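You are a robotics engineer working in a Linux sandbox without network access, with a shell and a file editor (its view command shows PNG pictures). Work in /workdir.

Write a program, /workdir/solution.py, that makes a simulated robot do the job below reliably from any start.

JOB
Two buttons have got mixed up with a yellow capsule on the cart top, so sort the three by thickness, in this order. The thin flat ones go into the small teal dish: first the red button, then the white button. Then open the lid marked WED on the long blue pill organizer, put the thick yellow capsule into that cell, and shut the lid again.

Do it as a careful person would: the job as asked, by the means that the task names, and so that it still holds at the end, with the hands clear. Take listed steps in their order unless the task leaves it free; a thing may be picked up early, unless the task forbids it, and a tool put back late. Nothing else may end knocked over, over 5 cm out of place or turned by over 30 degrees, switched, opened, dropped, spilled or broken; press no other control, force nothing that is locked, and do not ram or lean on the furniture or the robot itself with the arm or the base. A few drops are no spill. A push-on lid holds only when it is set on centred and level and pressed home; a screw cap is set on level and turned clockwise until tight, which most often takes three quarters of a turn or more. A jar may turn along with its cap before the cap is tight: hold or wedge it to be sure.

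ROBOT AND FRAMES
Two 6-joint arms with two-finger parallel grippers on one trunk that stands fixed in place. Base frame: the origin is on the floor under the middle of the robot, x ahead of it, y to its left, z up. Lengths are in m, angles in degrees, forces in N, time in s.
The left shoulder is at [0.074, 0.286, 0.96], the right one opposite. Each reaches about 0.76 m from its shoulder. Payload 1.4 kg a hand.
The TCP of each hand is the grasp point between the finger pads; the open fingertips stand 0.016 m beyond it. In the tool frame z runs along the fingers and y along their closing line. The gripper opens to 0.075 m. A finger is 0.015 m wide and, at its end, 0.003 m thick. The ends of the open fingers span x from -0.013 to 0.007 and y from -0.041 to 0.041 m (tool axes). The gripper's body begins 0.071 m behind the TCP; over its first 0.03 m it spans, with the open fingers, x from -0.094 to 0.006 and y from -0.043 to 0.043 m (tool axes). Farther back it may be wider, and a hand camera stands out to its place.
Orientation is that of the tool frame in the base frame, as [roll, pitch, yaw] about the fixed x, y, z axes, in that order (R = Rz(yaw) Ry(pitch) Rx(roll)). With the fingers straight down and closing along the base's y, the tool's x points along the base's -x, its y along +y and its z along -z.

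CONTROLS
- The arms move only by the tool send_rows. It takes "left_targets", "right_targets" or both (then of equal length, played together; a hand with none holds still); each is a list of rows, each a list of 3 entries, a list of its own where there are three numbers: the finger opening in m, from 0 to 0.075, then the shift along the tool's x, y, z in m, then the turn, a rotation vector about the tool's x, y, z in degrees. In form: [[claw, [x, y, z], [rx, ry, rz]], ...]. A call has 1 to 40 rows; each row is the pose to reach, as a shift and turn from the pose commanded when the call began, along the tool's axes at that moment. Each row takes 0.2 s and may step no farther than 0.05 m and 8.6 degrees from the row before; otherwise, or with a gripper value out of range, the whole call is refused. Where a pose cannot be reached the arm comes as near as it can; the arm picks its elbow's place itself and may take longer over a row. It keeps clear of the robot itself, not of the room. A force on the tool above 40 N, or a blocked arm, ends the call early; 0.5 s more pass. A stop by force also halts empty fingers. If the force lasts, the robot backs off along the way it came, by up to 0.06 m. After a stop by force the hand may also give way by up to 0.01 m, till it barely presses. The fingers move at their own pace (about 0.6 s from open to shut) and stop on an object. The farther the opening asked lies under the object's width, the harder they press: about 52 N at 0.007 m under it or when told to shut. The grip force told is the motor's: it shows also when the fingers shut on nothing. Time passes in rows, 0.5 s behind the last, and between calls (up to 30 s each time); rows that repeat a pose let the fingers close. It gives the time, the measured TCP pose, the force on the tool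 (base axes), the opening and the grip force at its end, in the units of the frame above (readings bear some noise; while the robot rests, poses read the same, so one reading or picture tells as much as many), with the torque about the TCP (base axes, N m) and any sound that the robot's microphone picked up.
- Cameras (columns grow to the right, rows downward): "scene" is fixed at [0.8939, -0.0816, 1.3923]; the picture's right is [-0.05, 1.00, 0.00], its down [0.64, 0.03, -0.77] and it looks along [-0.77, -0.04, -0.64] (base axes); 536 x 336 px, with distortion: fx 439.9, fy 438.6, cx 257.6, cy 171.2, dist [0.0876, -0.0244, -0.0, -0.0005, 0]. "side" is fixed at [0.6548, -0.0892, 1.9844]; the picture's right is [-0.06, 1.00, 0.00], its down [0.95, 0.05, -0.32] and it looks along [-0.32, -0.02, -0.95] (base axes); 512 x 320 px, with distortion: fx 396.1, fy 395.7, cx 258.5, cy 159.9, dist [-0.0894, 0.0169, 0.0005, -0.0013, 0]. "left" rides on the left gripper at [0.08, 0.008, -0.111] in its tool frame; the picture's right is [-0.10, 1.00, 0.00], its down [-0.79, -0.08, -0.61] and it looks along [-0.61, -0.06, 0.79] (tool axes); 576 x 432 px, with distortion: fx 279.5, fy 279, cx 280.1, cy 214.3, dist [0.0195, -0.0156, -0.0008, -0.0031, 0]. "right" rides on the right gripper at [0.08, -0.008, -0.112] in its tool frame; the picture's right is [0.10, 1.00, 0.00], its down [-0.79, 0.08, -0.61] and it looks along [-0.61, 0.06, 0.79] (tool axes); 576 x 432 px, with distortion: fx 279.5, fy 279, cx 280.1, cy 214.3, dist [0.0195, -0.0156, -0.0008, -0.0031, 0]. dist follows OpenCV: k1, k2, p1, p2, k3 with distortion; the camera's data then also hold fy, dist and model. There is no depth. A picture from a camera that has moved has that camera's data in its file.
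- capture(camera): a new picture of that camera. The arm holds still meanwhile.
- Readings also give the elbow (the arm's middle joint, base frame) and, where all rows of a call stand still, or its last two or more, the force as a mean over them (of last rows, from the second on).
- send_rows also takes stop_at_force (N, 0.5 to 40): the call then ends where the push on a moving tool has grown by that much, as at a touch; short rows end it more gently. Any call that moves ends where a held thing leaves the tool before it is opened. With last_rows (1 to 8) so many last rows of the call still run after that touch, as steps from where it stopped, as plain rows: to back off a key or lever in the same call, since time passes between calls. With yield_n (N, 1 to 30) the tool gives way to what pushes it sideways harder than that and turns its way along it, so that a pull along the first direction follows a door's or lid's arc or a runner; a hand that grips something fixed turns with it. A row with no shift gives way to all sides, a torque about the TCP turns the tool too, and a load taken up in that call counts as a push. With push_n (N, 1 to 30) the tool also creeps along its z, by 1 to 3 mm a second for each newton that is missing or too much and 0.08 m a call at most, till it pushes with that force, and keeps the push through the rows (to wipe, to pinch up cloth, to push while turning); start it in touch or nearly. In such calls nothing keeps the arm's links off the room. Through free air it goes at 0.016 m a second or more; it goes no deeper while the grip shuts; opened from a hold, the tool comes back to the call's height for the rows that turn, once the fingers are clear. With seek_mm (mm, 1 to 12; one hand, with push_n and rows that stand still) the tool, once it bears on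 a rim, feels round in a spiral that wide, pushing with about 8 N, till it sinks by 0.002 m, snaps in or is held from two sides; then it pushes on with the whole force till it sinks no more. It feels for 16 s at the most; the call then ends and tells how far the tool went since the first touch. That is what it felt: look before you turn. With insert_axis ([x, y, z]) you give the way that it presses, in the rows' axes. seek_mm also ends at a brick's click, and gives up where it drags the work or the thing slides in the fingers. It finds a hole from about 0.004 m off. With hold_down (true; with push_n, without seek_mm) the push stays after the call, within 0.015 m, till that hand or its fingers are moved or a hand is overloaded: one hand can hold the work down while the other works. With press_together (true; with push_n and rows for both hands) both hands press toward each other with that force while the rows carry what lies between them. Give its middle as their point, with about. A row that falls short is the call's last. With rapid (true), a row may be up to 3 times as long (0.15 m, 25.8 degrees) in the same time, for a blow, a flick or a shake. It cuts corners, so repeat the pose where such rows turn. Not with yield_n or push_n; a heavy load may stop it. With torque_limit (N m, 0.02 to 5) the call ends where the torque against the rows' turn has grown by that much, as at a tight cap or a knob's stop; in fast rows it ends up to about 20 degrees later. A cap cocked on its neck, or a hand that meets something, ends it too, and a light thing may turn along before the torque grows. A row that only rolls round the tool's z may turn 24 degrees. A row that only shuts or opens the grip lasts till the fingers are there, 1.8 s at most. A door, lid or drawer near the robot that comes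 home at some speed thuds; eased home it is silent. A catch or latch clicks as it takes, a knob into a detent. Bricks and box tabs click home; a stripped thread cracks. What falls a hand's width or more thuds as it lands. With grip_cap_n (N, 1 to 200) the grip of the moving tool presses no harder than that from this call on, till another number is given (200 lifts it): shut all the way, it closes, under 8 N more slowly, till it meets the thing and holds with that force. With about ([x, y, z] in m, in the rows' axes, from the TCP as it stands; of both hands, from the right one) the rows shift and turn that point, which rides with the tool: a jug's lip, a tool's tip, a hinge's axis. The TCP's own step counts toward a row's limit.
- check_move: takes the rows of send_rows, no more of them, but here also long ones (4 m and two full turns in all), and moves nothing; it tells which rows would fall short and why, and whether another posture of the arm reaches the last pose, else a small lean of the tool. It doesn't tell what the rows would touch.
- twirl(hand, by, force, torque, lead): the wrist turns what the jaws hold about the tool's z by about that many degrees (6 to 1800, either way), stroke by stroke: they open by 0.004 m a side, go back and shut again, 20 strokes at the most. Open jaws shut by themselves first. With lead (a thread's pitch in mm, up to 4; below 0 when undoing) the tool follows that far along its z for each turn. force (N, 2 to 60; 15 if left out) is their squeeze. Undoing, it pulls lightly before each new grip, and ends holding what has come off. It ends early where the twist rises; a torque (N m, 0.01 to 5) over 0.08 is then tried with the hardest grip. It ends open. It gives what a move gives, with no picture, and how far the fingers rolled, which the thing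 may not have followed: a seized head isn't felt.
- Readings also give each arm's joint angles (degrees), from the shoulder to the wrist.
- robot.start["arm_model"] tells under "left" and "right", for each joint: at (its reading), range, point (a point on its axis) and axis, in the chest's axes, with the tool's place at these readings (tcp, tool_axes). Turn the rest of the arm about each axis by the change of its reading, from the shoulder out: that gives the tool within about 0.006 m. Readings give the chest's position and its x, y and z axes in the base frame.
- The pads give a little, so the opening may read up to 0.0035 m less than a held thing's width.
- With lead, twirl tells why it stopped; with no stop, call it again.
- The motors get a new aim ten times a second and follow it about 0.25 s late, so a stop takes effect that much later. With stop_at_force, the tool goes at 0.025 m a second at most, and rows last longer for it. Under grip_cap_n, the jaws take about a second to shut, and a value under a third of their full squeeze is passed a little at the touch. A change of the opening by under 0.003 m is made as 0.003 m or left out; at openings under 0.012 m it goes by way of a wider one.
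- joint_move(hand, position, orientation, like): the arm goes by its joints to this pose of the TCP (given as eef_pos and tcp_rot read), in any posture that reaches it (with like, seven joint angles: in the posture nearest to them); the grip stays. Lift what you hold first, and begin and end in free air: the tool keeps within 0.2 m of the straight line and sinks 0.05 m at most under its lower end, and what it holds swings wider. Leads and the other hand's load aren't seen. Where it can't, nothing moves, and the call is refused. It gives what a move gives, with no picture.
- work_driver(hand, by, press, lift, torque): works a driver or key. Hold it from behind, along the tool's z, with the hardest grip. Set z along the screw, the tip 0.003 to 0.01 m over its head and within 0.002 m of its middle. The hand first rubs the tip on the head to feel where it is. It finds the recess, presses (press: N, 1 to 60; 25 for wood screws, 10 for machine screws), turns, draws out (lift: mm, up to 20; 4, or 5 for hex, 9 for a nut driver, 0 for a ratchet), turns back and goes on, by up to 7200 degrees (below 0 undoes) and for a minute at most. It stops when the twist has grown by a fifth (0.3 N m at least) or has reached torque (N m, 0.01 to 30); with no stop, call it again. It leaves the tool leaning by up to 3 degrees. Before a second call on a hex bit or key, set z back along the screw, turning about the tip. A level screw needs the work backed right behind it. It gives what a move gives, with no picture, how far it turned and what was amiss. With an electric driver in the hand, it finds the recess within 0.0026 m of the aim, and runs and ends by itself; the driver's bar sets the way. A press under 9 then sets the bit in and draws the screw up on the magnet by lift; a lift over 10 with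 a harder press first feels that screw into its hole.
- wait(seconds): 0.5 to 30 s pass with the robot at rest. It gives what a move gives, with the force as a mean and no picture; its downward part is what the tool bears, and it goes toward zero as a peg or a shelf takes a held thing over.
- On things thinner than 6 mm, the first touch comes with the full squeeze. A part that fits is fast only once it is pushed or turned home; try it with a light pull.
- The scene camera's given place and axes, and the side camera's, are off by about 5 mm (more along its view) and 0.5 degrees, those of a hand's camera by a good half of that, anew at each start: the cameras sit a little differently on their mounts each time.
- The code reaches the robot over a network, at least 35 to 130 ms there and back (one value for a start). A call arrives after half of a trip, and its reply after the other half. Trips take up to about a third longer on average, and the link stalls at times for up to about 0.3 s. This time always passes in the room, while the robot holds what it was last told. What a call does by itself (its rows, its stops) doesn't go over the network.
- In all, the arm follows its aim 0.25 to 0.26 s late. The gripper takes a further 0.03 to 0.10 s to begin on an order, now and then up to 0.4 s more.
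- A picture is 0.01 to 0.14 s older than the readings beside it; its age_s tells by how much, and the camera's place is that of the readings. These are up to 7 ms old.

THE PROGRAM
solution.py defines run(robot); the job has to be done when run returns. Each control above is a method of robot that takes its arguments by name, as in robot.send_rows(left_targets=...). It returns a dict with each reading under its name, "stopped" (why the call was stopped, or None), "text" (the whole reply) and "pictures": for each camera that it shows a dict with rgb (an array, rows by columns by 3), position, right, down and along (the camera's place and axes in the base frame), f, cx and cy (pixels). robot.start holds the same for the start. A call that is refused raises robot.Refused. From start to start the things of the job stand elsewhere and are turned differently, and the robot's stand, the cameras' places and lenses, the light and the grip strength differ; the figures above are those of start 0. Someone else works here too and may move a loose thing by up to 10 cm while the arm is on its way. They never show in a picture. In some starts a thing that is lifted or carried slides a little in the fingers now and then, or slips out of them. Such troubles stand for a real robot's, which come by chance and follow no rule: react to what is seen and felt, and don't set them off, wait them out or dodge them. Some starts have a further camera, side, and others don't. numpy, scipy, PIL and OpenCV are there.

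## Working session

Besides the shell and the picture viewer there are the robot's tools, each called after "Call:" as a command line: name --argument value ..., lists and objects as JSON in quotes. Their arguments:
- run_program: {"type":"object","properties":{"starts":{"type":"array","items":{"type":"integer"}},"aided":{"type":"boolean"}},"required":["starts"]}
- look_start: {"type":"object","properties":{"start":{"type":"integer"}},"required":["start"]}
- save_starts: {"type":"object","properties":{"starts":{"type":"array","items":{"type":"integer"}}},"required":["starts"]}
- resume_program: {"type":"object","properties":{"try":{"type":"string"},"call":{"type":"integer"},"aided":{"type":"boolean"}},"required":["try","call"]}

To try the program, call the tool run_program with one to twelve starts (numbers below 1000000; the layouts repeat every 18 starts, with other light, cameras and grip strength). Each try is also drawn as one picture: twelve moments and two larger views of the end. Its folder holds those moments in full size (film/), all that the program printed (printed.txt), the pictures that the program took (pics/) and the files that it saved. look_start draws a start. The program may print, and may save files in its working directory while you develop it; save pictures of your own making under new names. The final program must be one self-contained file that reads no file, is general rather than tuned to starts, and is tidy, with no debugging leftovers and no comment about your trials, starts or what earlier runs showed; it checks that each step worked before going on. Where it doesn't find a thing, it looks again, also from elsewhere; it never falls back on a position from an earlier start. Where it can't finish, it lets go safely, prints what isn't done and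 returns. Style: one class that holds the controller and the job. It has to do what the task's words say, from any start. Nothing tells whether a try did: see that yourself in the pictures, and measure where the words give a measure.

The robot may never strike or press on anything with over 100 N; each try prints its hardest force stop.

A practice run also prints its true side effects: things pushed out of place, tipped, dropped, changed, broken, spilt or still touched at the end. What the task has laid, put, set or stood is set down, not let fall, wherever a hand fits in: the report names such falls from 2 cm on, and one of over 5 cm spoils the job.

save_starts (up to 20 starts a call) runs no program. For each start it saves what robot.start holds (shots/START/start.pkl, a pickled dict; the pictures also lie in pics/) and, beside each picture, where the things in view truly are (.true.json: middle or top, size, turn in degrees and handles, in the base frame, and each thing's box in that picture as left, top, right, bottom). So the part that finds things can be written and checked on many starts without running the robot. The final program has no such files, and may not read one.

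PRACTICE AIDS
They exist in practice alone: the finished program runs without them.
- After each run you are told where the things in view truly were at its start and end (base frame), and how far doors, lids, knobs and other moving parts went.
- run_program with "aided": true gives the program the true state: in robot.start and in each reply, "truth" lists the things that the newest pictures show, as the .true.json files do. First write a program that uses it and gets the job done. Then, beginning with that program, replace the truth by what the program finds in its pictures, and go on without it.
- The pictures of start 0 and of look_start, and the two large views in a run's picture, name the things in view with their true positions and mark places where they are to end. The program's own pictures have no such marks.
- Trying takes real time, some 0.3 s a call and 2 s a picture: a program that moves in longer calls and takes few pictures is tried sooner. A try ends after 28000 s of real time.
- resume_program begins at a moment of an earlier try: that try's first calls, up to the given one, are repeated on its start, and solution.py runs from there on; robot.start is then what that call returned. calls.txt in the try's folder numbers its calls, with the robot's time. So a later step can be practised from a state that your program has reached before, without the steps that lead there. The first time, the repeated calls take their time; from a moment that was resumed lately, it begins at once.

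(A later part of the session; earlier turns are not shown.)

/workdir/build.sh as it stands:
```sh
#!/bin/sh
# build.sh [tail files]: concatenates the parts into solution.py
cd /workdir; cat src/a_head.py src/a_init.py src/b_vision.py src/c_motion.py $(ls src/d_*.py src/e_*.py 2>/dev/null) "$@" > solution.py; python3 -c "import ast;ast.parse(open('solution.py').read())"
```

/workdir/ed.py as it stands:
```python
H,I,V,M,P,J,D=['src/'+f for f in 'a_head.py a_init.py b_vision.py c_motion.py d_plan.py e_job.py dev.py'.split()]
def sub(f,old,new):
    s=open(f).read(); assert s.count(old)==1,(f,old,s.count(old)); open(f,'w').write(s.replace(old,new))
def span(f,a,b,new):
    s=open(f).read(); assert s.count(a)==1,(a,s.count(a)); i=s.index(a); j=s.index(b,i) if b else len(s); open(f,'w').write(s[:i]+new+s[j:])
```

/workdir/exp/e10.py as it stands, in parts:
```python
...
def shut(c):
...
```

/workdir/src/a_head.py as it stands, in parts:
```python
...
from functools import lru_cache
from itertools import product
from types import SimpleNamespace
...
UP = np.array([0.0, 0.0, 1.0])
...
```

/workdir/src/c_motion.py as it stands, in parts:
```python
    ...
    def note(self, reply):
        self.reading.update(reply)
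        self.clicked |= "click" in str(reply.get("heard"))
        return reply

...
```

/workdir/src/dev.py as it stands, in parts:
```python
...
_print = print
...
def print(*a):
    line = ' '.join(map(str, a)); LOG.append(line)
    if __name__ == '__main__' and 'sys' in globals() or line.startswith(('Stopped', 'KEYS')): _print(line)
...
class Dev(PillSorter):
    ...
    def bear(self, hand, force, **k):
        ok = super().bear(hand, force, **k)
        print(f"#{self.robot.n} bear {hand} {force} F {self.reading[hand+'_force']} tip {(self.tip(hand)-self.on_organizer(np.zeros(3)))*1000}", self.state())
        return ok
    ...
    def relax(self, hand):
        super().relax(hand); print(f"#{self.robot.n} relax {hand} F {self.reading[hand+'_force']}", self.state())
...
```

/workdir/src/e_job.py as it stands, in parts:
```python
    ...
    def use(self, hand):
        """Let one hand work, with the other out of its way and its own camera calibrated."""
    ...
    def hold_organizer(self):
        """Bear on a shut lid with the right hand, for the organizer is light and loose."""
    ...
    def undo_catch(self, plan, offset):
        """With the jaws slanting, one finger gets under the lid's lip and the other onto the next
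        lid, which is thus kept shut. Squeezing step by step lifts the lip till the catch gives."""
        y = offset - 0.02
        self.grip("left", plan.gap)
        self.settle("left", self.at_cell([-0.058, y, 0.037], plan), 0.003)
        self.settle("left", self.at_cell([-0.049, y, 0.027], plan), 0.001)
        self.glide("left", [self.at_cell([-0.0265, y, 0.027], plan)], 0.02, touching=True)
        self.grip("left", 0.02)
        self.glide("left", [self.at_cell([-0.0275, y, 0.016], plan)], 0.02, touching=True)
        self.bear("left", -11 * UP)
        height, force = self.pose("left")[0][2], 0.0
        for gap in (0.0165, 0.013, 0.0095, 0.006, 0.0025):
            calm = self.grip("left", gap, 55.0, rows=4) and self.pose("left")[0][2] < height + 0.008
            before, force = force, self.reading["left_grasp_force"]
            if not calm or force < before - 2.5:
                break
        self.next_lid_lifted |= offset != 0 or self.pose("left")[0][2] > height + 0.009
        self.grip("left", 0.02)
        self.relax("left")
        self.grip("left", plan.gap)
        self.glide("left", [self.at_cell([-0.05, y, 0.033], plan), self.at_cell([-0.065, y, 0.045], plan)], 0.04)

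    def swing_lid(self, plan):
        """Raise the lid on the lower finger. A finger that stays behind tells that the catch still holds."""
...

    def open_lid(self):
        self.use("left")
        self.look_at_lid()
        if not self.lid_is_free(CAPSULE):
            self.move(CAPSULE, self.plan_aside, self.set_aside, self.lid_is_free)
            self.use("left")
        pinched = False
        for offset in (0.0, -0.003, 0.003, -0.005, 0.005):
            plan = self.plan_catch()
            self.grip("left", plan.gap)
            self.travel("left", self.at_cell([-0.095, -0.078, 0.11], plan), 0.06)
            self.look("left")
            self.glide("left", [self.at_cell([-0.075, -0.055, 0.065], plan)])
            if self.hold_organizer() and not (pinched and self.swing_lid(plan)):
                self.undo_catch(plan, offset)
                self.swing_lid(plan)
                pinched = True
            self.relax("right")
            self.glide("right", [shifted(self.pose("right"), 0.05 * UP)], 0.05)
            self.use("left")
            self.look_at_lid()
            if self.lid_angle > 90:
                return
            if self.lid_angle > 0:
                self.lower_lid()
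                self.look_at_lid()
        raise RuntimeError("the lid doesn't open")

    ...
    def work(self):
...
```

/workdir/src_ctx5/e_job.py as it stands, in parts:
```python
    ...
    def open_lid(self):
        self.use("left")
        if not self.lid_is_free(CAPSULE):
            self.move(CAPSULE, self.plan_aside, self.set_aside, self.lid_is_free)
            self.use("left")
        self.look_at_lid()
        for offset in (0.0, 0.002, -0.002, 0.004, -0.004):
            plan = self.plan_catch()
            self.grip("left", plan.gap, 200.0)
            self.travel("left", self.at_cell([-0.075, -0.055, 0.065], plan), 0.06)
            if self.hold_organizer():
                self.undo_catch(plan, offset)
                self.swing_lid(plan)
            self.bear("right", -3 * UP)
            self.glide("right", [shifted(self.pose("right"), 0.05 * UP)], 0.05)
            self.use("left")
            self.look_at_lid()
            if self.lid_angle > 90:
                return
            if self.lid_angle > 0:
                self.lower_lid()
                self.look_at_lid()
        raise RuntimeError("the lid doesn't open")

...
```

```bash
cd /workdir && grep -h -B1 -A2 "held thing left" runs/0{35,44,47,48,60}_*/log.txt | grep -E ", 55.0\)" | sed -E 's/org .* lid/lid/' | cut -c1-120 | awk '{print}' | head -70
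```

```text
#121 left grip (0.013, 55.0) -> 0.0137 5.4 tip [-30.7 -23.9  20.1] lid [0.0] 
#124 left grip (0.0095, 55.0) -> 0.0101 0.3 tip [-27.9 -24.8  28.7] lid [4.9] 
#99 left grip (0.0095, 55.0) -> 0.0101 0.1 tip [-25.4 -22.9  28.4] lid [5.3] 
#102 left grip (0.013, 55.0) -> 0.0139 11.0 tip [-27.4 -21.4  19.4] lid [0.2] 
#105 left grip (0.0095, 55.0) -> 0.0099 0.1 tip [-24.7 -21.7  24.6] lid [3.9] 
#98 left grip (0.0095, 55.0) -> 0.0101 0.0 tip [-27.2 -23.3  27.6] lid [5.0] 
#114 left grip (0.0095, 55.0) -> 0.0099 0.1 tip [-25.5 -24.6  28.5] lid [4.9] 
#126 left grip (0.013, 55.0) -> 0.0132 0.0 tip [-25.8 -21.1  26.3] lid [4.9] 
#114 left grip (0.013, 55.0) -> 0.014 6.3 tip [-29.4 -22.5  16.4] lid [0.1] 
#117 left grip (0.0095, 55.0) -> 0.0097 0.1 tip [-27.  -22.6  22.3] lid [4.0] 
#91 left grip (0.013, 55.0) -> 0.0143 9.2 tip [-28.4 -21.8  20.1] lid [0.1] 
#94 left grip (0.0095, 55.0) -> 0.0089 1.7 tip [-26.2 -21.1  26. ] lid [5.9] 
#106 left grip (0.013, 55.0) -> 0.0144 9.4 tip [-28.7 -23.7  18.8] lid [0.1] 
#109 left grip (0.0095, 55.0) -> 0.0092 2.2 tip [-26.1 -22.8  25.6] lid [5.9] 
#99 left grip (0.013, 55.0) -> 0.0144 11.4 tip [-27.8 -21.7  18.6] lid [0.2] 
#102 left grip (0.0095, 55.0) -> 0.0099 0.1 tip [-26.5 -21.8  23.5] lid [3.9] 
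#90 left grip (0.013, 55.0) -> 0.0146 9.8 tip [-28.3 -22.8  19.6] lid [0.1] 
#93 left grip (0.0095, 55.0) -> 0.0101 0.4 tip [-25.8 -23.3  26.1] lid [5.6] 
#102 left grip (0.013, 55.0) -> 0.014 7.5 tip [-29.3 -21.6  17.7] lid [0.1] 
#105 left grip (0.0095, 55.0) -> 0.0088 3.9 tip [-26.5 -21.1  24.2] lid [5.3] 
#100 left grip (0.013, 55.0) -> 0.0144 7.2 tip [-27.8 -21.8  18.9] lid [0.0] 
#103 left grip (0.0095, 55.0) -> 0.009 0.6 tip [-25.6 -22.4  24.5] lid [4.7] 
#122 left grip (0.013, 55.0) -> 0.0143 9.2 tip [-27.5 -22.8  19.8] lid [0.1] 
#125 left grip (0.0095, 55.0) -> 0.0099 0.7 tip [-25.1 -22.8  25. ] lid [5.6] 
#125 left grip (0.013, 55.0) -> 0.0137 5.9 tip [-28.5 -24.4  21.9] lid [0.0] 
#128 left grip (0.0095, 55.0) -> 0.0099 3.9 tip [-25.8 -24.8  29.8] lid [5.9] 
#107 left grip (0.013, 55.0) -> 0.0137 5.4 tip [-29.4 -23.9  18.8] lid [0.0] 
#110 left grip (0.0095, 55.0) -> 0.0101 0.1 tip [-26.3 -21.8  25.5] lid [5.0] 
#96 left grip (0.0095, 55.0) -> 0.0099 0.0 tip [-23.7 -20.5  24. ] lid [4.9] 
#99 left grip (0.0095, 55.0) -> 0.0099 1.1 tip [-24.7 -22.2  27.6] lid [5.5] 
#97 left grip (0.013, 55.0) -> 0.0144 8.2 tip [-28.8 -22.9  19. ] lid [0.3] 
#100 left grip (0.0095, 55.0) -> 0.0091 0.7 tip [-25.9 -23.3  24.3] lid [5.9] 
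#100 left grip (0.0165, 55.0) -> 0.0175 5.0 tip [-27.3 -22.2  19.7] lid [-0.0] 
#103 left grip (0.013, 55.0) -> 0.0125 0.0 tip [-26.  -22.7  27.6] lid [5.0] 
#162 left grip (0.013, 55.0) -> 0.0142 6.5 tip [-26.3 -21.9  18.5] lid [0.0] 
#165 left grip (0.0095, 55.0) -> 0.0088 1.4 tip [-23.6 -21.9  25.2] lid [4.9] 
#97 left grip (0.013, 55.0) -> 0.0139 5.9 tip [-27.5 -23.1  22.3] lid [0.0] 
#100 left grip (0.0095, 55.0) -> 0.0089 6.6 tip [-25.  -22.5  28.1] lid [6.0] 
#99 left grip (0.0095, 55.0) -> 0.0095 0.0 tip [-23.9 -23.3  32.4] lid [10.0] [('thursday', 3.9)]
#92 left grip (0.013, 55.0) -> 0.0144 7.3 tip [-26.9 -22.2  18.2] lid [0.1] 
#95 left grip (0.0095, 55.0) -> 0.0089 0.8 tip [-24.6 -22.9  23.9] lid [5.0] 
#93 left grip (0.013, 55.0) -> 0.014 5.0 tip [-28.1 -23.3  19.4] lid [0.0] 
#96 left grip (0.0095, 55.0) -> 0.0088 3.7 tip [-25.7 -23.7  25.6] lid [5.8] 
#93 left grip (0.013, 55.0) -> 0.0142 9.5 tip [-27.6 -20.9  19.9] lid [0.1] 
#96 left grip (0.0095, 55.0) -> 0.009 2.3 tip [-25.5 -22.4  25.1] lid [5.4] 
#115 left grip (0.013, 55.0) -> 0.0147 5.8 tip [-27.5 -23.   17.1] lid [-0.0] 
#118 left grip (0.0095, 55.0) -> 0.0095 0.0 tip [-25.6 -24.6  23.9] lid [4.9] 
```

```bash
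cd /workdir && cp -r src src_ctx13 && python3 - <<'E'
exec(open('ed.py').read())
sub(J,'''        lid, which is thus kept shut. Squeezing step by step lifts the lip till the catch gives."""''',
'''        lid, which is thus kept shut. Squeezing step by step lifts the lip till the catch gives.
        A stop that comes before that only takes the hand's weight off, so it bears down again."""''')
sub(J,'self.bear("left", -11 * UP)','self.bear("left", -9.5 * UP)')
sub(J,'''            if not calm or force < before - 2.5:
                break
''','''            if not calm and gap > 0.01 and (force > 1 or "blocked" in self.stopped):
                self.bear("left", -8 * UP)
            elif not calm or force < before - 2.5:
                break
''')
sub(J,'''    def open_lid(self):
        self.use("left")
''','''    def open_lid(self):
        """Undo the catch and raise the lid. A lid that stays down may be free all the same,
        so it is lifted once more before the catch is tried again."""
        self.use("left")
''')
sub(J,'''        pinched = False
        for offset in (0.0, -0.003, 0.003, -0.005, 0.005):
''','''        pinched, offsets = False, cycle((0.0, 0.0, -0.003, 0.003))
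        for _ in range(8):
''')
sub(J,'''            if self.hold_organizer() and not (pinched and self.swing_lid(plan)):
                self.undo_catch(plan, offset)
                self.swing_lid(plan)
                pinched = True
''','''            if self.hold_organizer():
                pinched = not (pinched and self.swing_lid(plan))
                if pinched:
                    self.undo_catch(plan, next(offsets))
                    self.swing_lid(plan)
''')
sub(H,'from itertools import product','from itertools import cycle, product')
E
cat > exp/faults.py <<'E'
def job(c):
    variant = int(abs(c.reading['left_eef_pos'][0]) * 1e4 + abs(c.reading['right_eef_pos'][1]) * 1e4) % 3
    _print('KEYS variant', variant)
    grip, state = c.grip, {'done': False}
    def faulty(hand, gap, *a, **k):
        if hand == 'left' and a == (55.0,) and not state['done'] and gap == (0.0165, 0.013, 0.0165)[variant]:
            state['done'] = True
            if grip(hand, gap, *a, **k):
                c.note(c.robot.wait(seconds=0.5)); c.relax('left')
                c.stopped = 'blocked' if variant < 2 else 'held thing'
                if variant == 2: c.reading['left_grasp_force'] = 0.0
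                print('   FAULT', variant)
            return False
        return grip(hand, gap, *a, **k)
    c.grip = faulty
    c.work()
E
./build.sh src/dev.py exp/faults.py
```

```text
(no output)
```

Call:
run_program --starts '[85,93,20,45,60,70,88,91]' --aided true

```text
start 85: the program crashed; ended at 385 s after 161 calls; force stops 0; side effects: none; picture: runs/064_start85/film.png
truly, at the start (base frame, m): coat button middle [0.425, 0.043, 0.802], turned -52.0 degrees; pill dish middle [0.495, -0.109, 0.81], turned 78.0 degrees; coat button middle [0.367, -0.085, 0.802], turned -178.0 degrees; morning pill organizer wednesday lid middle [0.497, 0.12, 0.826], turned to -0.0 degrees (shut 0.0, open 110.0); fish oil capsule middle [0.397, 0.105, 0.805], turned 53.0 degrees; morning pill organizer wednesday cell top [0.502, 0.12, 0.804], turned -90.0 degrees; morning pill organizer tuesday lid middle [0.497, 0.156, 0.826], turned to -0.0 degrees (shut 0.0, open 110.0); morning pill organizer monday lid middle [0.497, 0.191, 0.826], turned to -0.0 degrees (shut 0.0, open 110.0); microwave timer middle [0.383, 0.42, 0.93], turned to 0.0 degrees (shut 0.0, open 200.0); morning pill organizer sunday lid middle [0.497, 0.227, 0.826], turned to -0.0 degrees (shut 0.0, open 110.0); morning pill organizer thursday lid middle [0.497, 0.084, 0.826], turned to -0.0 degrees (shut 0.0, open 110.0); morning pill organizer middle [0.502, 0.12, 0.812], turned -90.0 degrees; morning pill organizer friday lid middle [0.497, 0.048, 0.826], turned to -0.0 degrees (shut 0.0, open 110.0); morning pill organizer saturday lid middle [0.497, 0.013, 0.826], turned to -0.0 degrees (shut 0.0, open 110.0); cart leaf bracket middle [0.339, 0.434, 0.733], turned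 to 0.0 degrees (shut 0.0, open 90.0)
truly, at the end (base frame, m): coat button middle [0.48, -0.111, 0.807], turned -52.0 degrees; pill dish middle [0.495, -0.11, 0.81], turned 77.0 degrees; coat button middle [0.513, -0.111, 0.807], turned -178.0 degrees; morning pill organizer wednesday lid middle [0.502, 0.121, 0.826], turned to -0.0 degrees (shut 0.0, open 110.0); fish oil capsule middle [0.512, 0.117, 0.809], turned -2.0 degrees; morning pill organizer wednesday cell top [0.507, 0.121, 0.804], turned -91.0 degrees; morning pill organizer sunday lid middle [0.505, 0.228, 0.826], turned to -0.0 degrees (shut 0.0, open 110.0); cart leaf bracket middle [0.339, 0.434, 0.733], turned to 0.0 degrees (shut 0.0, open 90.0); morning pill organizer monday lid middle [0.504, 0.192, 0.826], turned to -0.0 degrees (shut 0.0, open 110.0); morning pill organizer tuesday lid middle [0.503, 0.156, 0.826], turned to -0.0 degrees (shut 0.0, open 110.0); morning pill organizer middle [0.507, 0.121, 0.812], turned -91.0 degrees; morning pill organizer thursday lid middle [0.501, 0.085, 0.826], turned to -0.0 degrees (shut 0.0, open 110.0); morning pill organizer friday lid middle [0.5, 0.049, 0.826], turned to -0.0 degrees (shut 0.0, open 110.0); morning pill organizer saturday lid middle [0.499, 0.014, 0.826], turned to -0.0 degrees (shut 0.0, open 110.0); microwave middle [0.591, 0.62, 0.967], turned -90.0 degrees; cart drop leaf middle [0.315, 0.4, 0.539], turned to -0.0 degrees (shut 0.0, open 90.0)
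truly, parts that move: morning pill organizer wednesday lid turns from 0 (shut) to 110 (open) degrees: -0 at the start, -0 to 105.7 on the way, -0 at the end; morning pill organizer tuesday lid turns from 0 (shut) to 110 (open) degrees: -0 at the start, -0 to -0 on the way, -0 at the end; morning pill organizer monday lid turns from 0 (shut) to 110 (open) degrees: -0 at the start, -0 to -0 on the way, -0 at the end; microwave timer turns from 0 (shut) to 200 (open) degrees: 0 at the start, 0 to 0 on the way, 0 at the end; morning pill organizer sunday lid turns from 0 (shut) to 110 (open) degrees: -0 at the start, -0 to -0 on the way, -0 at the end; morning pill organizer thursday lid turns from 0 (shut) to 110 (open) degrees: -0 at the start, -0 to -0 on the way, -0 at the end; morning pill organizer friday lid turns from 0 (shut) to 110 (open) degrees: -0 at the start, -0 to -0 on the way, -0 at the end; morning pill organizer saturday lid turns from 0 (shut) to 110 (open) degrees: -0 at the start, -0 to -0 on the way, -0 at the end
KEYS variant 0
Traceback (most recent call last):
  File "solution.py", line 1490, in run
    c.dump(); print('KEYS', 'calls', c.robot.n, 'cpu', round(time.process_time()))
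    ~~~~~~^^
  File "solution.py", line 1480, in dump
    pickle.dump((self.robot.start, self.shots, self.moves), open('shots.pkl', 'wb'))
    ~~~~~~~~~~~^^^^^^^^^^^^^^^^^^^^^^^^^^^^^^^^^^^^^^^^^^^^^^^^^^^^^^^^^^^^^^^^^^^^^
AttributeError: Can't get local object 'job.<locals>.faulty'

start 93: the program crashed; ended at 467 s after 202 calls; force stops 0; side effects: none; picture: runs/064_start93/film.png
truly, at the start (base frame, m): coat button middle [0.396, -0.053, 0.802], turned 56.0 degrees; pill dish middle [0.516, -0.195, 0.81], turned 124.0 degrees; coat button middle [0.39, -0.109, 0.802], turned 119.0 degrees; morning pill organizer wednesday lid middle [0.495, 0.02, 0.826], turned to -0.0 degrees (shut 0.0, open 110.0); fish oil capsule middle [0.437, 0.009, 0.805], turned 26.0 degrees; morning pill organizer wednesday cell top [0.5, 0.02, 0.804], turned -90.0 degrees; microwave timer middle [0.383, 0.32, 0.93], turned to 0.0 degrees (shut 0.0, open 200.0); morning pill organizer saturday lid middle [0.495, -0.087, 0.826], turned to -0.0 degrees (shut 0.0, open 110.0); morning pill organizer friday lid middle [0.495, -0.052, 0.826], turned to -0.0 degrees (shut 0.0, open 110.0); morning pill organizer monday lid middle [0.495, 0.091, 0.826], turned to -0.0 degrees (shut 0.0, open 110.0); morning pill organizer tuesday lid middle [0.495, 0.056, 0.826], turned to -0.0 degrees (shut 0.0, open 110.0); morning pill organizer sunday lid middle [0.495, 0.127, 0.826], turned to -0.0 degrees (shut 0.0, open 110.0); morning pill organizer thursday lid middle [0.495, -0.016, 0.826], turned to -0.0 degrees (shut 0.0, open 110.0); morning pill organizer middle [0.5, 0.02, 0.812], turned -90.0 degrees; cart leaf bracket middle [0.339, 0.334, 0.733], turned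 to 0.0 degrees (shut 0.0, open 90.0)
truly, at the end (base frame, m): coat button middle [0.537, -0.194, 0.807], turned 54.0 degrees; pill dish middle [0.516, -0.195, 0.81], turned 124.0 degrees; coat button middle [0.499, -0.195, 0.807], turned 118.0 degrees; morning pill organizer wednesday lid middle [0.499, 0.02, 0.826], turned to -0.0 degrees (shut 0.0, open 110.0); fish oil capsule middle [0.509, 0.011, 0.808], turned -11.0 degrees; morning pill organizer wednesday cell top [0.504, 0.02, 0.804], turned -91.0 degrees; cart leaf bracket middle [0.339, 0.334, 0.733], turned to 0.0 degrees (shut 0.0, open 90.0); morning pill organizer sunday lid middle [0.501, 0.127, 0.826], turned to -0.0 degrees (shut 0.0, open 110.0); microwave door middle [0.403, 0.576, 0.972], turned to 0.0 degrees (shut 0.0, open 100.0); morning pill organizer monday lid middle [0.5, 0.091, 0.826], turned to -0.0 degrees (shut 0.0, open 110.0); morning pill organizer saturday lid middle [0.497, -0.087, 0.826], turned to -0.0 degrees (shut 0.0, open 110.0); utensil carousel turntable middle [0.5, 0.468, 1.148], turned to 0.0 degrees (shut 0.0, open 360.0); morning pill organizer tuesday lid middle [0.5, 0.056, 0.826], turned to -0.0 degrees (shut 0.0, open 110.0); morning pill organizer friday lid middle [0.498, -0.051, 0.826], turned to -0.0 degrees (shut 0.0, open 110.0); microwave middle [0.591, 0.52, 0.967], turned -90.0 degrees; morning pill organizer thursday lid middle [0.498, -0.016, 0.826], turned to -0.0 degrees (shut 0.0, open 110.0)
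truly, parts that move: morning pill organizer wednesday lid turns from 0 (shut) to 110 (open) degrees: -0 at the start, -0 to 108.5 on the way, -0 at the end; microwave timer turns from 0 (shut) to 200 (open) degrees: 0 at the start, 0 to 0 on the way, 0 at the end; morning pill organizer saturday lid turns from 0 (shut) to 110 (open) degrees: -0 at the start, -0 to -0 on the way, -0 at the end; morning pill organizer friday lid turns from 0 (shut) to 110 (open) degrees: -0 at the start, -0 to -0 on the way, -0 at the end; morning pill organizer monday lid turns from 0 (shut) to 110 (open) degrees: -0 at the start, -0 to -0 on the way, -0 at the end; morning pill organizer tuesday lid turns from 0 (shut) to 110 (open) degrees: -0 at the start, -0 to -0 on the way, -0 at the end; morning pill organizer sunday lid turns from 0 (shut) to 110 (open) degrees: -0 at the start, -0 to -0 on the way, -0 at the end; morning pill organizer thursday lid turns from 0 (shut) to 110 (open) degrees: -0 at the start, -0 to -0 on the way, -0 at the end
KEYS variant 1
Traceback (most recent call last):
  File "solution.py", line 1490, in run
    c.dump(); print('KEYS', 'calls', c.robot.n, 'cpu', round(time.process_time()))
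    ~~~~~~^^
  File "solution.py", line 1480, in dump
    pickle.dump((self.robot.start, self.shots, self.moves), open('shots.pkl', 'wb'))
    ~~~~~~~~~~~^^^^^^^^^^^^^^^^^^^^^^^^^^^^^^^^^^^^^^^^^^^^^^^^^^^^^^^^^^^^^^^^^^^^^
AttributeError: Can't get local object 'job.<locals>.faulty'

start 20: the program crashed; ended at 566 s after 253 calls; force stops 1, the hardest at 40 N; side effects: none; picture: runs/064_start20/film.png
truly, at the start (base frame, m): coat button middle [0.358, 0.008, 0.802], turned 146.0 degrees; pill dish middle [0.53, -0.174, 0.81], turned -15.0 degrees; coat button middle [0.396, -0.026, 0.802], turned -31.0 degrees; morning pill organizer wednesday lid middle [0.465, 0.059, 0.826], turned to -0.0 degrees (shut 0.0, open 110.0); fish oil capsule middle [0.412, 0.038, 0.805], turned -66.0 degrees; morning pill organizer wednesday cell top [0.47, 0.059, 0.804], turned -90.0 degrees; microwave power dial middle [0.383, 0.32, 1.04], turned to 180.0 degrees (shut 0.0, open 180.0); microwave timer middle [0.383, 0.32, 0.93], turned to 0.0 degrees (shut 0.0, open 200.0); morning pill organizer saturday lid middle [0.465, -0.048, 0.826], turned to -0.0 degrees (shut 0.0, open 110.0); morning pill organizer friday lid middle [0.465, -0.013, 0.826], turned to -0.0 degrees (shut 0.0, open 110.0); morning pill organizer tuesday lid middle [0.465, 0.095, 0.826], turned to -0.0 degrees (shut 0.0, open 110.0); morning pill organizer monday lid middle [0.465, 0.13, 0.826], turned to -0.0 degrees (shut 0.0, open 110.0); morning pill organizer sunday lid middle [0.465, 0.166, 0.826], turned to -0.0 degrees (shut 0.0, open 110.0); morning pill organizer thursday lid middle [0.465, 0.023, 0.826], turned to -0.0 degrees (shut 0.0, open 110.0); morning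 pill organizer middle [0.47, 0.059, 0.812], turned -90.0 degrees; cart leaf bracket middle [0.339, 0.334, 0.733], turned to 0.0 degrees (shut 0.0, open 90.0)
truly, at the end (base frame, m): coat button middle [0.516, -0.176, 0.807], turned 146.0 degrees; pill dish middle [0.53, -0.174, 0.81], turned -15.0 degrees; coat button middle [0.555, -0.174, 0.807], turned -30.0 degrees; morning pill organizer wednesday lid middle [0.48, 0.061, 0.826], turned to -0.0 degrees (shut 0.0, open 110.0); morning pill organizer wednesday cell top [0.485, 0.061, 0.804], turned -93.0 degrees; microwave timer middle [0.383, 0.32, 0.93], turned to 0.0 degrees (shut 0.0, open 200.0); microwave power dial middle [0.383, 0.32, 1.04], turned to 180.0 degrees (shut 0.0, open 180.0); cart leaf bracket middle [0.339, 0.334, 0.733], turned to 0.0 degrees (shut 0.0, open 90.0); morning pill organizer sunday lid middle [0.485, 0.168, 0.826], turned to -0.0 degrees (shut 0.0, open 110.0); morning pill organizer monday lid middle [0.483, 0.133, 0.826], turned to -0.0 degrees (shut 0.0, open 110.0); morning pill organizer tuesday lid middle [0.482, 0.097, 0.826], turned to -0.0 degrees (shut 0.0, open 110.0); microwave door middle [0.403, 0.576, 0.972], turned to 0.0 degrees (shut 0.0, open 100.0); morning pill organizer middle [0.485, 0.061, 0.812], turned -93.0 degrees; morning pill organizer saturday lid middle [0.475, -0.046, 0.826], turned to -0.0 degrees (shut 0.0, open 110.0); morning pill organizer thursday lid middle [0.478, 0.026, 0.826], turned to -0.0 degrees (shut 0.0, open 110.0); utensil carousel turntable middle [0.5, 0.468, 1.148], turned to 0.0 degrees (shut 0.0, open 360.0)
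truly, parts that move: morning pill organizer wednesday lid turns from 0 (shut) to 110 (open) degrees: -0 at the start, -0 to 105.8 on the way, -0 at the end; microwave power dial turns from 0 (shut) to 180 (open) degrees: 180 at the start, 180 to 180 on the way, 180 at the end; microwave timer turns from 0 (shut) to 200 (open) degrees: 0 at the start, 0 to 0 on the way, 0 at the end; morning pill organizer saturday lid turns from 0 (shut) to 110 (open) degrees: -0 at the start, -0 to -0 on the way, -0 at the end; morning pill organizer friday lid turns from 0 (shut) to 110 (open) degrees: -0 at the start, -0 to -0 on the way, -0 at the end; morning pill organizer tuesday lid turns from 0 (shut) to 110 (open) degrees: -0 at the start, -0 to -0 on the way, -0 at the end; morning pill organizer monday lid turns from 0 (shut) to 110 (open) degrees: -0 at the start, -0 to -0 on the way, -0 at the end; morning pill organizer sunday lid turns from 0 (shut) to 110 (open) degrees: -0 at the start, -0 to -0 on the way, -0 at the end
KEYS variant 2
Traceback (most recent call last):
  File "solution.py", line 1490, in run
    c.dump(); print('KEYS', 'calls', c.robot.n, 'cpu', round(time.process_time()))
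    ~~~~~~^^
  File "solution.py", line 1480, in dump
    pickle.dump((self.robot.start, self.shots, self.moves), open('shots.pkl', 'wb'))
    ~~~~~~~~~~~^^^^^^^^^^^^^^^^^^^^^^^^^^^^^^^^^^^^^^^^^^^^^^^^^^^^^^^^^^^^^^^^^^^^^
AttributeError: Can't get local object 'job.<locals>.faulty'

start 45: the program crashed; ended at 553 s after 248 calls; force stops 0; side effects: none; picture: runs/064_start45/film.png
truly, at the start (base frame, m): coat button middle [0.369, 0.093, 0.802], turned -37.0 degrees; pill dish middle [0.458, -0.117, 0.81], turned 81.0 degrees; coat button middle [0.364, -0.086, 0.802], turned -10.0 degrees; morning pill organizer wednesday lid middle [0.421, 0.12, 0.826], turned to -0.0 degrees (shut 0.0, open 110.0); fish oil capsule middle [0.359, 0.178, 0.805], turned -10.0 degrees; morning pill organizer wednesday cell top [0.426, 0.12, 0.804], turned -90.0 degrees; morning pill organizer tuesday lid middle [0.421, 0.156, 0.826], turned to -0.0 degrees (shut 0.0, open 110.0); morning pill organizer monday lid middle [0.421, 0.191, 0.826], turned to -0.0 degrees (shut 0.0, open 110.0); morning pill organizer sunday lid middle [0.421, 0.227, 0.826], turned to -0.0 degrees (shut 0.0, open 110.0); morning pill organizer thursday lid middle [0.421, 0.084, 0.826], turned to -0.0 degrees (shut 0.0, open 110.0); morning pill organizer middle [0.426, 0.12, 0.812], turned -90.0 degrees; morning pill organizer friday lid middle [0.421, 0.048, 0.826], turned to -0.0 degrees (shut 0.0, open 110.0); morning pill organizer saturday lid middle [0.421, 0.013, 0.826], turned to -0.0 degrees (shut 0.0, open 110.0); microwave power dial middle [0.383, 0.42, 1.04], turned to 180.0 degrees (shut 0.0, open 180.0); microwave timer middle [0.383, 0.42, 0.93], turned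 to 0.0 degrees (shut 0.0, open 200.0); cart leaf bracket middle [0.339, 0.434, 0.733], turned to 0.0 degrees (shut 0.0, open 90.0)
truly, at the end (base frame, m): coat button middle [0.479, -0.116, 0.807], turned -37.0 degrees; pill dish middle [0.458, -0.117, 0.81], turned 80.0 degrees; coat button middle [0.441, -0.118, 0.807], turned -10.0 degrees; morning pill organizer wednesday lid middle [0.429, 0.122, 0.826], turned to -0.0 degrees (shut 0.0, open 110.0); morning pill organizer wednesday cell top [0.434, 0.122, 0.804], turned -92.0 degrees; microwave power dial middle [0.383, 0.42, 1.04], turned to 180.0 degrees (shut 0.0, open 180.0); morning pill organizer sunday lid middle [0.433, 0.229, 0.826], turned to -0.0 degrees (shut 0.0, open 110.0); morning pill organizer monday lid middle [0.431, 0.193, 0.826], turned to -0.0 degrees (shut 0.0, open 110.0); morning pill organizer tuesday lid middle [0.43, 0.158, 0.826], turned to -0.0 degrees (shut 0.0, open 110.0); morning pill organizer middle [0.434, 0.122, 0.812], turned -92.0 degrees; morning pill organizer thursday lid middle [0.428, 0.086, 0.826], turned to -0.0 degrees (shut 0.0, open 110.0); cart leaf bracket middle [0.339, 0.434, 0.733], turned to 0.0 degrees (shut 0.0, open 90.0); morning pill organizer friday lid middle [0.427, 0.051, 0.826], turned to -0.0 degrees (shut 0.0, open 110.0); morning pill organizer saturday lid middle [0.425, 0.015, 0.826], turned to -0.0 degrees (shut 0.0, open 110.0); utensil carousel turntable middle [0.5, 0.568, 1.148], turned to 0.0 degrees (shut 0.0, open 360.0); microwave door middle [0.403, 0.676, 0.972], turned to 0.0 degrees (shut 0.0, open 100.0)
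truly, parts that move: morning pill organizer wednesday lid turns from 0 (shut) to 110 (open) degrees: -0 at the start, -0 to 106.1 on the way, -0 at the end; morning pill organizer tuesday lid turns from 0 (shut) to 110 (open) degrees: -0 at the start, -0 to -0 on the way, -0 at the end; morning pill organizer monday lid turns from 0 (shut) to 110 (open) degrees: -0 at the start, -0 to -0 on the way, -0 at the end; morning pill organizer sunday lid turns from 0 (shut) to 110 (open) degrees: -0 at the start, -0 to -0 on the way, -0 at the end; morning pill organizer thursday lid turns from 0 (shut) to 110 (open) degrees: -0 at the start, -0 to -0 on the way, -0 at the end; morning pill organizer friday lid turns from 0 (shut) to 110 (open) degrees: -0 at the start, -0 to -0 on the way, -0 at the end; morning pill organizer saturday lid turns from 0 (shut) to 110 (open) degrees: -0 at the start, -0 to -0 on the way, -0 at the end; microwave power dial turns from 0 (shut) to 180 (open) degrees: 180 at the start, 180 to 180 on the way, 180 at the end
KEYS variant 2
Traceback (most recent call last):
  File "solution.py", line 1490, in run
    c.dump(); print('KEYS', 'calls', c.robot.n, 'cpu', round(time.process_time()))
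    ~~~~~~^^
  File "solution.py", line 1480, in dump
    pickle.dump((self.robot.start, self.shots, self.moves), open('shots.pkl', 'wb'))
    ~~~~~~~~~~~^^^^^^^^^^^^^^^^^^^^^^^^^^^^^^^^^^^^^^^^^^^^^^^^^^^^^^^^^^^^^^^^^^^^^
AttributeError: Can't get local object 'job.<locals>.faulty'

start 60: the program crashed; ended at 396 s after 167 calls; force stops 0; side effects: none; picture: runs/064_start60/film.png
truly, at the start (base frame, m): coat button middle [0.419, 0.125, 0.802], turned 87.0 degrees; pill dish middle [0.422, -0.028, 0.81], turned -53.0 degrees; coat button middle [0.412, 0.085, 0.802], turned -154.0 degrees; morning pill organizer wednesday lid middle [0.465, 0.197, 0.826], turned to -0.0 degrees (shut 0.0, open 110.0); fish oil capsule middle [0.375, 0.273, 0.805], turned -150.0 degrees; morning pill organizer wednesday cell top [0.47, 0.197, 0.804], turned -90.0 degrees; microwave power dial middle [0.383, 0.42, 1.04], turned to 180.0 degrees (shut 0.0, open 180.0); microwave timer middle [0.383, 0.42, 0.93], turned to 0.0 degrees (shut 0.0, open 200.0); morning pill organizer monday lid middle [0.465, 0.268, 0.826], turned to -0.0 degrees (shut 0.0, open 110.0); morning pill organizer sunday lid middle [0.465, 0.304, 0.826], turned to -0.0 degrees (shut 0.0, open 110.0); morning pill organizer tuesday lid middle [0.465, 0.233, 0.826], turned to -0.0 degrees (shut 0.0, open 110.0); morning pill organizer thursday lid middle [0.465, 0.161, 0.826], turned to -0.0 degrees (shut 0.0, open 110.0); morning pill organizer middle [0.47, 0.197, 0.812], turned -90.0 degrees; morning pill organizer friday lid middle [0.465, 0.125, 0.826], turned to -0.0 degrees (shut 0.0, open 110.0); morning pill organizer saturday lid middle [0.465, 0.09, 0.826], turned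 to -0.0 degrees (shut 0.0, open 110.0); cart leaf bracket middle [0.339, 0.434, 0.733], turned to 0.0 degrees (shut 0.0, open 90.0)
truly, at the end (base frame, m): coat button middle [0.438, -0.026, 0.807], turned 84.0 degrees; pill dish middle [0.423, -0.026, 0.81], turned -54.0 degrees; coat button middle [0.408, -0.028, 0.807], turned -154.0 degrees; morning pill organizer wednesday lid middle [0.467, 0.199, 0.826], turned to -0.0 degrees (shut 0.0, open 110.0); fish oil capsule middle [0.48, 0.207, 0.808], turned -171.0 degrees; morning pill organizer wednesday cell top [0.472, 0.199, 0.804], turned -90.0 degrees; morning pill organizer monday lid middle [0.467, 0.27, 0.826], turned to -0.0 degrees (shut 0.0, open 110.0); morning pill organizer sunday lid middle [0.466, 0.306, 0.826], turned to -0.0 degrees (shut 0.0, open 110.0); morning pill organizer tuesday lid middle [0.467, 0.234, 0.826], turned to -0.0 degrees (shut 0.0, open 110.0); morning pill organizer middle [0.472, 0.199, 0.812], turned -90.0 degrees; morning pill organizer thursday lid middle [0.467, 0.163, 0.826], turned to -0.0 degrees (shut 0.0, open 110.0); cart leaf bracket middle [0.339, 0.434, 0.733], turned to 0.0 degrees (shut 0.0, open 90.0); morning pill organizer friday lid middle [0.467, 0.127, 0.826], turned to -0.0 degrees (shut 0.0, open 110.0); morning pill organizer saturday lid middle [0.468, 0.091, 0.826], turned to -0.0 degrees (shut 0.0, open 110.0); utensil carousel turntable middle [0.5, 0.568, 1.148], turned to 0.0 degrees (shut 0.0, open 360.0); microwave middle [0.591, 0.62, 0.967], turned -90.0 degrees
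truly, parts that move: morning pill organizer wednesday lid turns from 0 (shut) to 110 (open) degrees: -0 at the start, -0 to 107 on the way, -0 at the end; microwave power dial turns from 0 (shut) to 180 (open) degrees: 180 at the start, 180 to 180 on the way, 180 at the end; microwave timer turns from 0 (shut) to 200 (open) degrees: 0 at the start, 0 to 0 on the way, 0 at the end; morning pill organizer monday lid turns from 0 (shut) to 110 (open) degrees: -0 at the start, -0 to -0 on the way, -0 at the end; morning pill organizer sunday lid turns from 0 (shut) to 110 (open) degrees: -0 at the start, -0 to -0 on the way, -0 at the end; morning pill organizer tuesday lid turns from 0 (shut) to 110 (open) degrees: -0 at the start, -0 to -0 on the way, -0 at the end; morning pill organizer thursday lid turns from 0 (shut) to 110 (open) degrees: -0 at the start, -0 to 0.1 on the way, -0 at the end; morning pill organizer friday lid turns from 0 (shut) to 110 (open) degrees: -0 at the start, -0 to -0 on the way, -0 at the end
KEYS variant 0
Traceback (most recent call last):
  File "solution.py", line 1490, in run
    c.dump(); print('KEYS', 'calls', c.robot.n, 'cpu', round(time.process_time()))
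    ~~~~~~^^
  File "solution.py", line 1480, in dump
    pickle.dump((self.robot.start, self.shots, self.moves), open('shots.pkl', 'wb'))
    ~~~~~~~~~~~^^^^^^^^^^^^^^^^^^^^^^^^^^^^^^^^^^^^^^^^^^^^^^^^^^^^^^^^^^^^^^^^^^^^^
AttributeError: Can't get local object 'job.<locals>.faulty'

start 70: the program crashed; ended at 430 s after 191 calls; force stops 0; side effects: none; picture: runs/064_start70/film.png
truly, at the start (base frame, m): coat button middle [0.458, 0.04, 0.802], turned -12.0 degrees; pill dish middle [0.533, -0.215, 0.81], turned 16.0 degrees; coat button middle [0.434, -0.13, 0.802], turned -117.0 degrees; morning pill organizer wednesday lid middle [0.515, 0.075, 0.826], turned to -0.0 degrees (shut 0.0, open 110.0); fish oil capsule middle [0.416, 0.123, 0.805], turned 26.0 degrees; morning pill organizer wednesday cell top [0.52, 0.075, 0.804], turned -90.0 degrees; microwave power dial middle [0.433, 0.32, 1.04], turned to 180.0 degrees (shut 0.0, open 180.0); microwave timer middle [0.433, 0.32, 0.93], turned to 0.0 degrees (shut 0.0, open 200.0); morning pill organizer tuesday lid middle [0.515, 0.111, 0.826], turned to -0.0 degrees (shut 0.0, open 110.0); morning pill organizer monday lid middle [0.515, 0.146, 0.826], turned to -0.0 degrees (shut 0.0, open 110.0); morning pill organizer thursday lid middle [0.515, 0.039, 0.826], turned to -0.0 degrees (shut 0.0, open 110.0); morning pill organizer sunday lid middle [0.515, 0.182, 0.826], turned to -0.0 degrees (shut 0.0, open 110.0); morning pill organizer saturday lid middle [0.515, -0.032, 0.826], turned to -0.0 degrees (shut 0.0, open 110.0); morning pill organizer middle [0.52, 0.075, 0.812], turned -90.0 degrees; morning pill organizer friday lid middle [0.515, 0.003, 0.826], turned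 to -0.0 degrees (shut 0.0, open 110.0); cart leaf bracket middle [0.389, 0.334, 0.733], turned to 0.0 degrees (shut 0.0, open 90.0)
truly, at the end (base frame, m): coat button middle [0.554, -0.215, 0.807], turned -11.0 degrees; pill dish middle [0.534, -0.217, 0.81], turned 16.0 degrees; coat button middle [0.516, -0.218, 0.807], turned -117.0 degrees; morning pill organizer wednesday lid middle [0.518, 0.075, 0.826], turned to -0.0 degrees (shut 0.0, open 110.0); morning pill organizer wednesday cell top [0.523, 0.075, 0.804], turned -91.0 degrees; microwave timer middle [0.433, 0.32, 0.93], turned to 0.0 degrees (shut 0.0, open 200.0); microwave power dial middle [0.433, 0.32, 1.04], turned to 180.0 degrees (shut 0.0, open 180.0); cart leaf bracket middle [0.389, 0.334, 0.733], turned to 0.0 degrees (shut 0.0, open 90.0); morning pill organizer sunday lid middle [0.519, 0.182, 0.826], turned to -0.0 degrees (shut 0.0, open 110.0); morning pill organizer monday lid middle [0.518, 0.147, 0.826], turned to -0.0 degrees (shut 0.0, open 110.0); morning pill organizer tuesday lid middle [0.518, 0.111, 0.826], turned to -0.0 degrees (shut 0.0, open 110.0); microwave door middle [0.453, 0.576, 0.972], turned to 0.0 degrees (shut 0.0, open 100.0); morning pill organizer middle [0.523, 0.075, 0.812], turned -91.0 degrees; morning pill organizer thursday lid middle [0.517, 0.039, 0.826], turned to -0.0 degrees (shut 0.0, open 110.0); morning pill organizer saturday lid middle [0.517, -0.032, 0.826], turned to -0.0 degrees (shut 0.0, open 110.0); utensil carousel turntable middle [0.55, 0.468, 1.148], turned to 0.0 degrees (shut 0.0, open 360.0)
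truly, parts that move: morning pill organizer wednesday lid turns from 0 (shut) to 110 (open) degrees: -0 at the start, -0 to 104 on the way, -0 at the end; microwave power dial turns from 0 (shut) to 180 (open) degrees: 180 at the start, 180 to 180 on the way, 180 at the end; microwave timer turns from 0 (shut) to 200 (open) degrees: 0 at the start, 0 to 0 on the way, 0 at the end; morning pill organizer tuesday lid turns from 0 (shut) to 110 (open) degrees: -0 at the start, -0 to -0 on the way, -0 at the end; morning pill organizer monday lid turns from 0 (shut) to 110 (open) degrees: -0 at the start, -0 to -0 on the way, -0 at the end; morning pill organizer thursday lid turns from 0 (shut) to 110 (open) degrees: -0 at the start, -0 to -0 on the way, -0 at the end; morning pill organizer sunday lid turns from 0 (shut) to 110 (open) degrees: -0 at the start, -0 to -0 on the way, -0 at the end; morning pill organizer saturday lid turns from 0 (shut) to 110 (open) degrees: -0 at the start, -0 to -0 on the way, -0 at the end
KEYS variant 0
Traceback (most recent call last):
  File "solution.py", line 1490, in run
    c.dump(); print('KEYS', 'calls', c.robot.n, 'cpu', round(time.process_time()))
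    ~~~~~~^^
  File "solution.py", line 1480, in dump
    pickle.dump((self.robot.start, self.shots, self.moves), open('shots.pkl', 'wb'))
    ~~~~~~~~~~~^^^^^^^^^^^^^^^^^^^^^^^^^^^^^^^^^^^^^^^^^^^^^^^^^^^^^^^^^^^^^^^^^^^^^
AttributeError: Can't get local object 'job.<locals>.faulty'

start 88: the program crashed; ended at 669 s after 294 calls; force stops 0; side effects: none; picture: runs/064_start88/film.png
truly, at the start (base frame, m): coat button middle [0.458, 0.04, 0.802], turned -12.0 degrees; pill dish middle [0.533, -0.215, 0.81], turned 16.0 degrees; coat button middle [0.434, -0.13, 0.802], turned -117.0 degrees; morning pill organizer wednesday lid middle [0.515, 0.075, 0.826], turned to -0.0 degrees (shut 0.0, open 110.0); fish oil capsule middle [0.416, 0.123, 0.805], turned 26.0 degrees; morning pill organizer wednesday cell top [0.52, 0.075, 0.804], turned -90.0 degrees; microwave power dial middle [0.433, 0.32, 1.04], turned to 180.0 degrees (shut 0.0, open 180.0); microwave timer middle [0.433, 0.32, 0.93], turned to 0.0 degrees (shut 0.0, open 200.0); morning pill organizer sunday lid middle [0.515, 0.182, 0.826], turned to -0.0 degrees (shut 0.0, open 110.0); morning pill organizer monday lid middle [0.515, 0.146, 0.826], turned to -0.0 degrees (shut 0.0, open 110.0); morning pill organizer tuesday lid middle [0.515, 0.111, 0.826], turned to -0.0 degrees (shut 0.0, open 110.0); morning pill organizer thursday lid middle [0.515, 0.039, 0.826], turned to -0.0 degrees (shut 0.0, open 110.0); morning pill organizer middle [0.52, 0.075, 0.812], turned -90.0 degrees; morning pill organizer saturday lid middle [0.515, -0.032, 0.826], turned to -0.0 degrees (shut 0.0, open 110.0); morning pill organizer friday lid middle [0.515, 0.003, 0.826], turned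 to -0.0 degrees (shut 0.0, open 110.0); cart leaf bracket middle [0.389, 0.334, 0.733], turned to 0.0 degrees (shut 0.0, open 90.0)
truly, at the end (base frame, m): coat button middle [0.551, -0.216, 0.807], turned -12.0 degrees; pill dish middle [0.533, -0.215, 0.81], turned 16.0 degrees; coat button middle [0.518, -0.214, 0.807], turned -117.0 degrees; morning pill organizer wednesday lid middle [0.523, 0.077, 0.826], turned to -0.0 degrees (shut 0.0, open 110.0); fish oil capsule middle [0.528, 0.069, 0.809], turned -40.0 degrees; morning pill organizer wednesday cell top [0.528, 0.077, 0.804], turned -91.0 degrees; cart leaf bracket middle [0.389, 0.334, 0.733], turned to 0.0 degrees (shut 0.0, open 90.0); morning pill organizer sunday lid middle [0.525, 0.184, 0.826], turned to -0.0 degrees (shut 0.0, open 110.0); morning pill organizer monday lid middle [0.524, 0.149, 0.826], turned to -0.0 degrees (shut 0.0, open 110.0); morning pill organizer tuesday lid middle [0.523, 0.113, 0.826], turned to -0.0 degrees (shut 0.0, open 110.0); morning pill organizer middle [0.528, 0.077, 0.812], turned -91.0 degrees; morning pill organizer thursday lid middle [0.522, 0.041, 0.826], turned to -0.0 degrees (shut 0.0, open 110.0); morning pill organizer saturday lid middle [0.52, -0.03, 0.826], turned to -0.0 degrees (shut 0.0, open 110.0); utensil carousel turntable middle [0.55, 0.468, 1.148], turned to 0.0 degrees (shut 0.0, open 360.0); morning pill organizer friday lid middle [0.521, 0.006, 0.826], turned to -0.0 degrees (shut 0.0, open 110.0); microwave middle [0.641, 0.52, 0.967], turned -90.0 degrees
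truly, parts that move: morning pill organizer wednesday lid turns from 0 (shut) to 110 (open) degrees: -0 at the start, -0 to 106.1 on the way, -0 at the end; microwave power dial turns from 0 (shut) to 180 (open) degrees: 180 at the start, 180 to 180 on the way, 180 at the end; microwave timer turns from 0 (shut) to 200 (open) degrees: 0 at the start, 0 to 0 on the way, 0 at the end; morning pill organizer sunday lid turns from 0 (shut) to 110 (open) degrees: -0 at the start, -0 to -0 on the way, -0 at the end; morning pill organizer monday lid turns from 0 (shut) to 110 (open) degrees: -0 at the start, -0 to -0 on the way, -0 at the end; morning pill organizer tuesday lid turns from 0 (shut) to 110 (open) degrees: -0 at the start, -0 to -0 on the way, -0 at the end; morning pill organizer thursday lid turns from 0 (shut) to 110 (open) degrees: -0 at the start, -0 to -0 on the way, -0 at the end; morning pill organizer saturday lid turns from 0 (shut) to 110 (open) degrees: -0 at the start, -0 to -0 on the way, -0 at the end
KEYS variant 2
Traceback (most recent call last):
  File "solution.py", line 1490, in run
    c.dump(); print('KEYS', 'calls', c.robot.n, 'cpu', round(time.process_time()))
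    ~~~~~~^^
  File "solution.py", line 1480, in dump
    pickle.dump((self.robot.start, self.shots, self.moves), open('shots.pkl', 'wb'))
    ~~~~~~~~~~~^^^^^^^^^^^^^^^^^^^^^^^^^^^^^^^^^^^^^^^^^^^^^^^^^^^^^^^^^^^^^^^^^^^^^
AttributeError: Can't get local object 'job.<locals>.faulty'

start 91: the program crashed; ended at 386 s after 161 calls; force stops 0; side effects: none; picture: runs/064_start91/film.png
truly, at the start (base frame, m): coat button middle [0.393, 0.035, 0.802], turned 26.0 degrees; pill dish middle [0.548, -0.111, 0.81], turned 45.0 degrees; coat button middle [0.356, -0.113, 0.802], turned -94.0 degrees; morning pill organizer wednesday lid middle [0.465, 0.106, 0.826], turned to -0.0 degrees (shut 0.0, open 110.0); fish oil capsule middle [0.385, 0.109, 0.805], turned -159.0 degrees; morning pill organizer wednesday cell top [0.47, 0.106, 0.804], turned -90.0 degrees; microwave power dial middle [0.383, 0.37, 1.04], turned to 180.0 degrees (shut 0.0, open 180.0); microwave timer middle [0.383, 0.37, 0.93], turned to 0.0 degrees (shut 0.0, open 200.0); morning pill organizer monday lid middle [0.465, 0.177, 0.826], turned to -0.0 degrees (shut 0.0, open 110.0); morning pill organizer sunday lid middle [0.465, 0.213, 0.826], turned to -0.0 degrees (shut 0.0, open 110.0); morning pill organizer tuesday lid middle [0.465, 0.142, 0.826], turned to -0.0 degrees (shut 0.0, open 110.0); morning pill organizer thursday lid middle [0.465, 0.07, 0.826], turned to -0.0 degrees (shut 0.0, open 110.0); morning pill organizer middle [0.47, 0.106, 0.812], turned -90.0 degrees; morning pill organizer saturday lid middle [0.465, -0.001, 0.826], turned to -0.0 degrees (shut 0.0, open 110.0); morning pill organizer friday lid middle [0.465, 0.034, 0.826], turned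 to -0.0 degrees (shut 0.0, open 110.0); cart leaf bracket middle [0.339, 0.384, 0.733], turned to 0.0 degrees (shut 0.0, open 90.0)
truly, at the end (base frame, m): coat button middle [0.575, -0.108, 0.807], turned 27.0 degrees; pill dish middle [0.549, -0.111, 0.81], turned 45.0 degrees; coat button middle [0.535, -0.112, 0.807], turned -96.0 degrees; morning pill organizer wednesday lid middle [0.469, 0.107, 0.826], turned to -0.0 degrees (shut 0.0, open 110.0); morning pill organizer wednesday cell top [0.474, 0.107, 0.804], turned -91.0 degrees; microwave power dial middle [0.383, 0.37, 1.04], turned to 180.0 degrees (shut 0.0, open 180.0); morning pill organizer sunday lid middle [0.471, 0.214, 0.826], turned to -0.0 degrees (shut 0.0, open 110.0); morning pill organizer monday lid middle [0.471, 0.178, 0.826], turned to -0.0 degrees (shut 0.0, open 110.0); cart leaf bracket middle [0.339, 0.384, 0.733], turned to 0.0 degrees (shut 0.0, open 90.0); morning pill organizer tuesday lid middle [0.47, 0.143, 0.826], turned to -0.0 degrees (shut 0.0, open 110.0); morning pill organizer middle [0.474, 0.107, 0.812], turned -91.0 degrees; morning pill organizer thursday lid middle [0.469, 0.071, 0.826], turned to -0.0 degrees (shut 0.0, open 110.0); morning pill organizer friday lid middle [0.468, 0.036, 0.826], turned to -0.0 degrees (shut 0.0, open 110.0); morning pill organizer saturday lid middle [0.468, 0.0, 0.826], turned to -0.0 degrees (shut 0.0, open 110.0); microwave door middle [0.403, 0.626, 0.972], turned to 0.0 degrees (shut 0.0, open 100.0); utensil carousel turntable middle [0.5, 0.518, 1.148], turned to 0.0 degrees (shut 0.0, open 360.0)
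truly, parts that move: morning pill organizer wednesday lid turns from 0 (shut) to 110 (open) degrees: -0 at the start, -0 to 105.4 on the way, -0 at the end; microwave power dial turns from 0 (shut) to 180 (open) degrees: 180 at the start, 180 to 180 on the way, 180 at the end; microwave timer turns from 0 (shut) to 200 (open) degrees: 0 at the start, 0 to 0 on the way, 0 at the end; morning pill organizer monday lid turns from 0 (shut) to 110 (open) degrees: -0 at the start, -0 to -0 on the way, -0 at the end; morning pill organizer sunday lid turns from 0 (shut) to 110 (open) degrees: -0 at the start, -0 to -0 on the way, -0 at the end; morning pill organizer tuesday lid turns from 0 (shut) to 110 (open) degrees: -0 at the start, -0 to -0 on the way, -0 at the end; morning pill organizer thursday lid turns from 0 (shut) to 110 (open) degrees: -0 at the start, -0 to -0 on the way, -0 at the end; morning pill organizer saturday lid turns from 0 (shut) to 110 (open) degrees: -0 at the start, -0 to -0 on the way, -0 at the end
KEYS variant 0
Traceback (most recent call last):
  File "solution.py", line 1490, in run
    c.dump(); print('KEYS', 'calls', c.robot.n, 'cpu', round(time.process_time()))
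    ~~~~~~^^
  File "solution.py", line 1480, in dump
    pickle.dump((self.robot.start, self.shots, self.moves), open('shots.pkl', 'wb'))
    ~~~~~~~~~~~^^^^^^^^^^^^^^^^^^^^^^^^^^^^^^^^^^^^^^^^^^^^^^^^^^^^^^^^^^^^^^^^^^^^^
AttributeError: Can't get local object 'job.<locals>.faulty'
```

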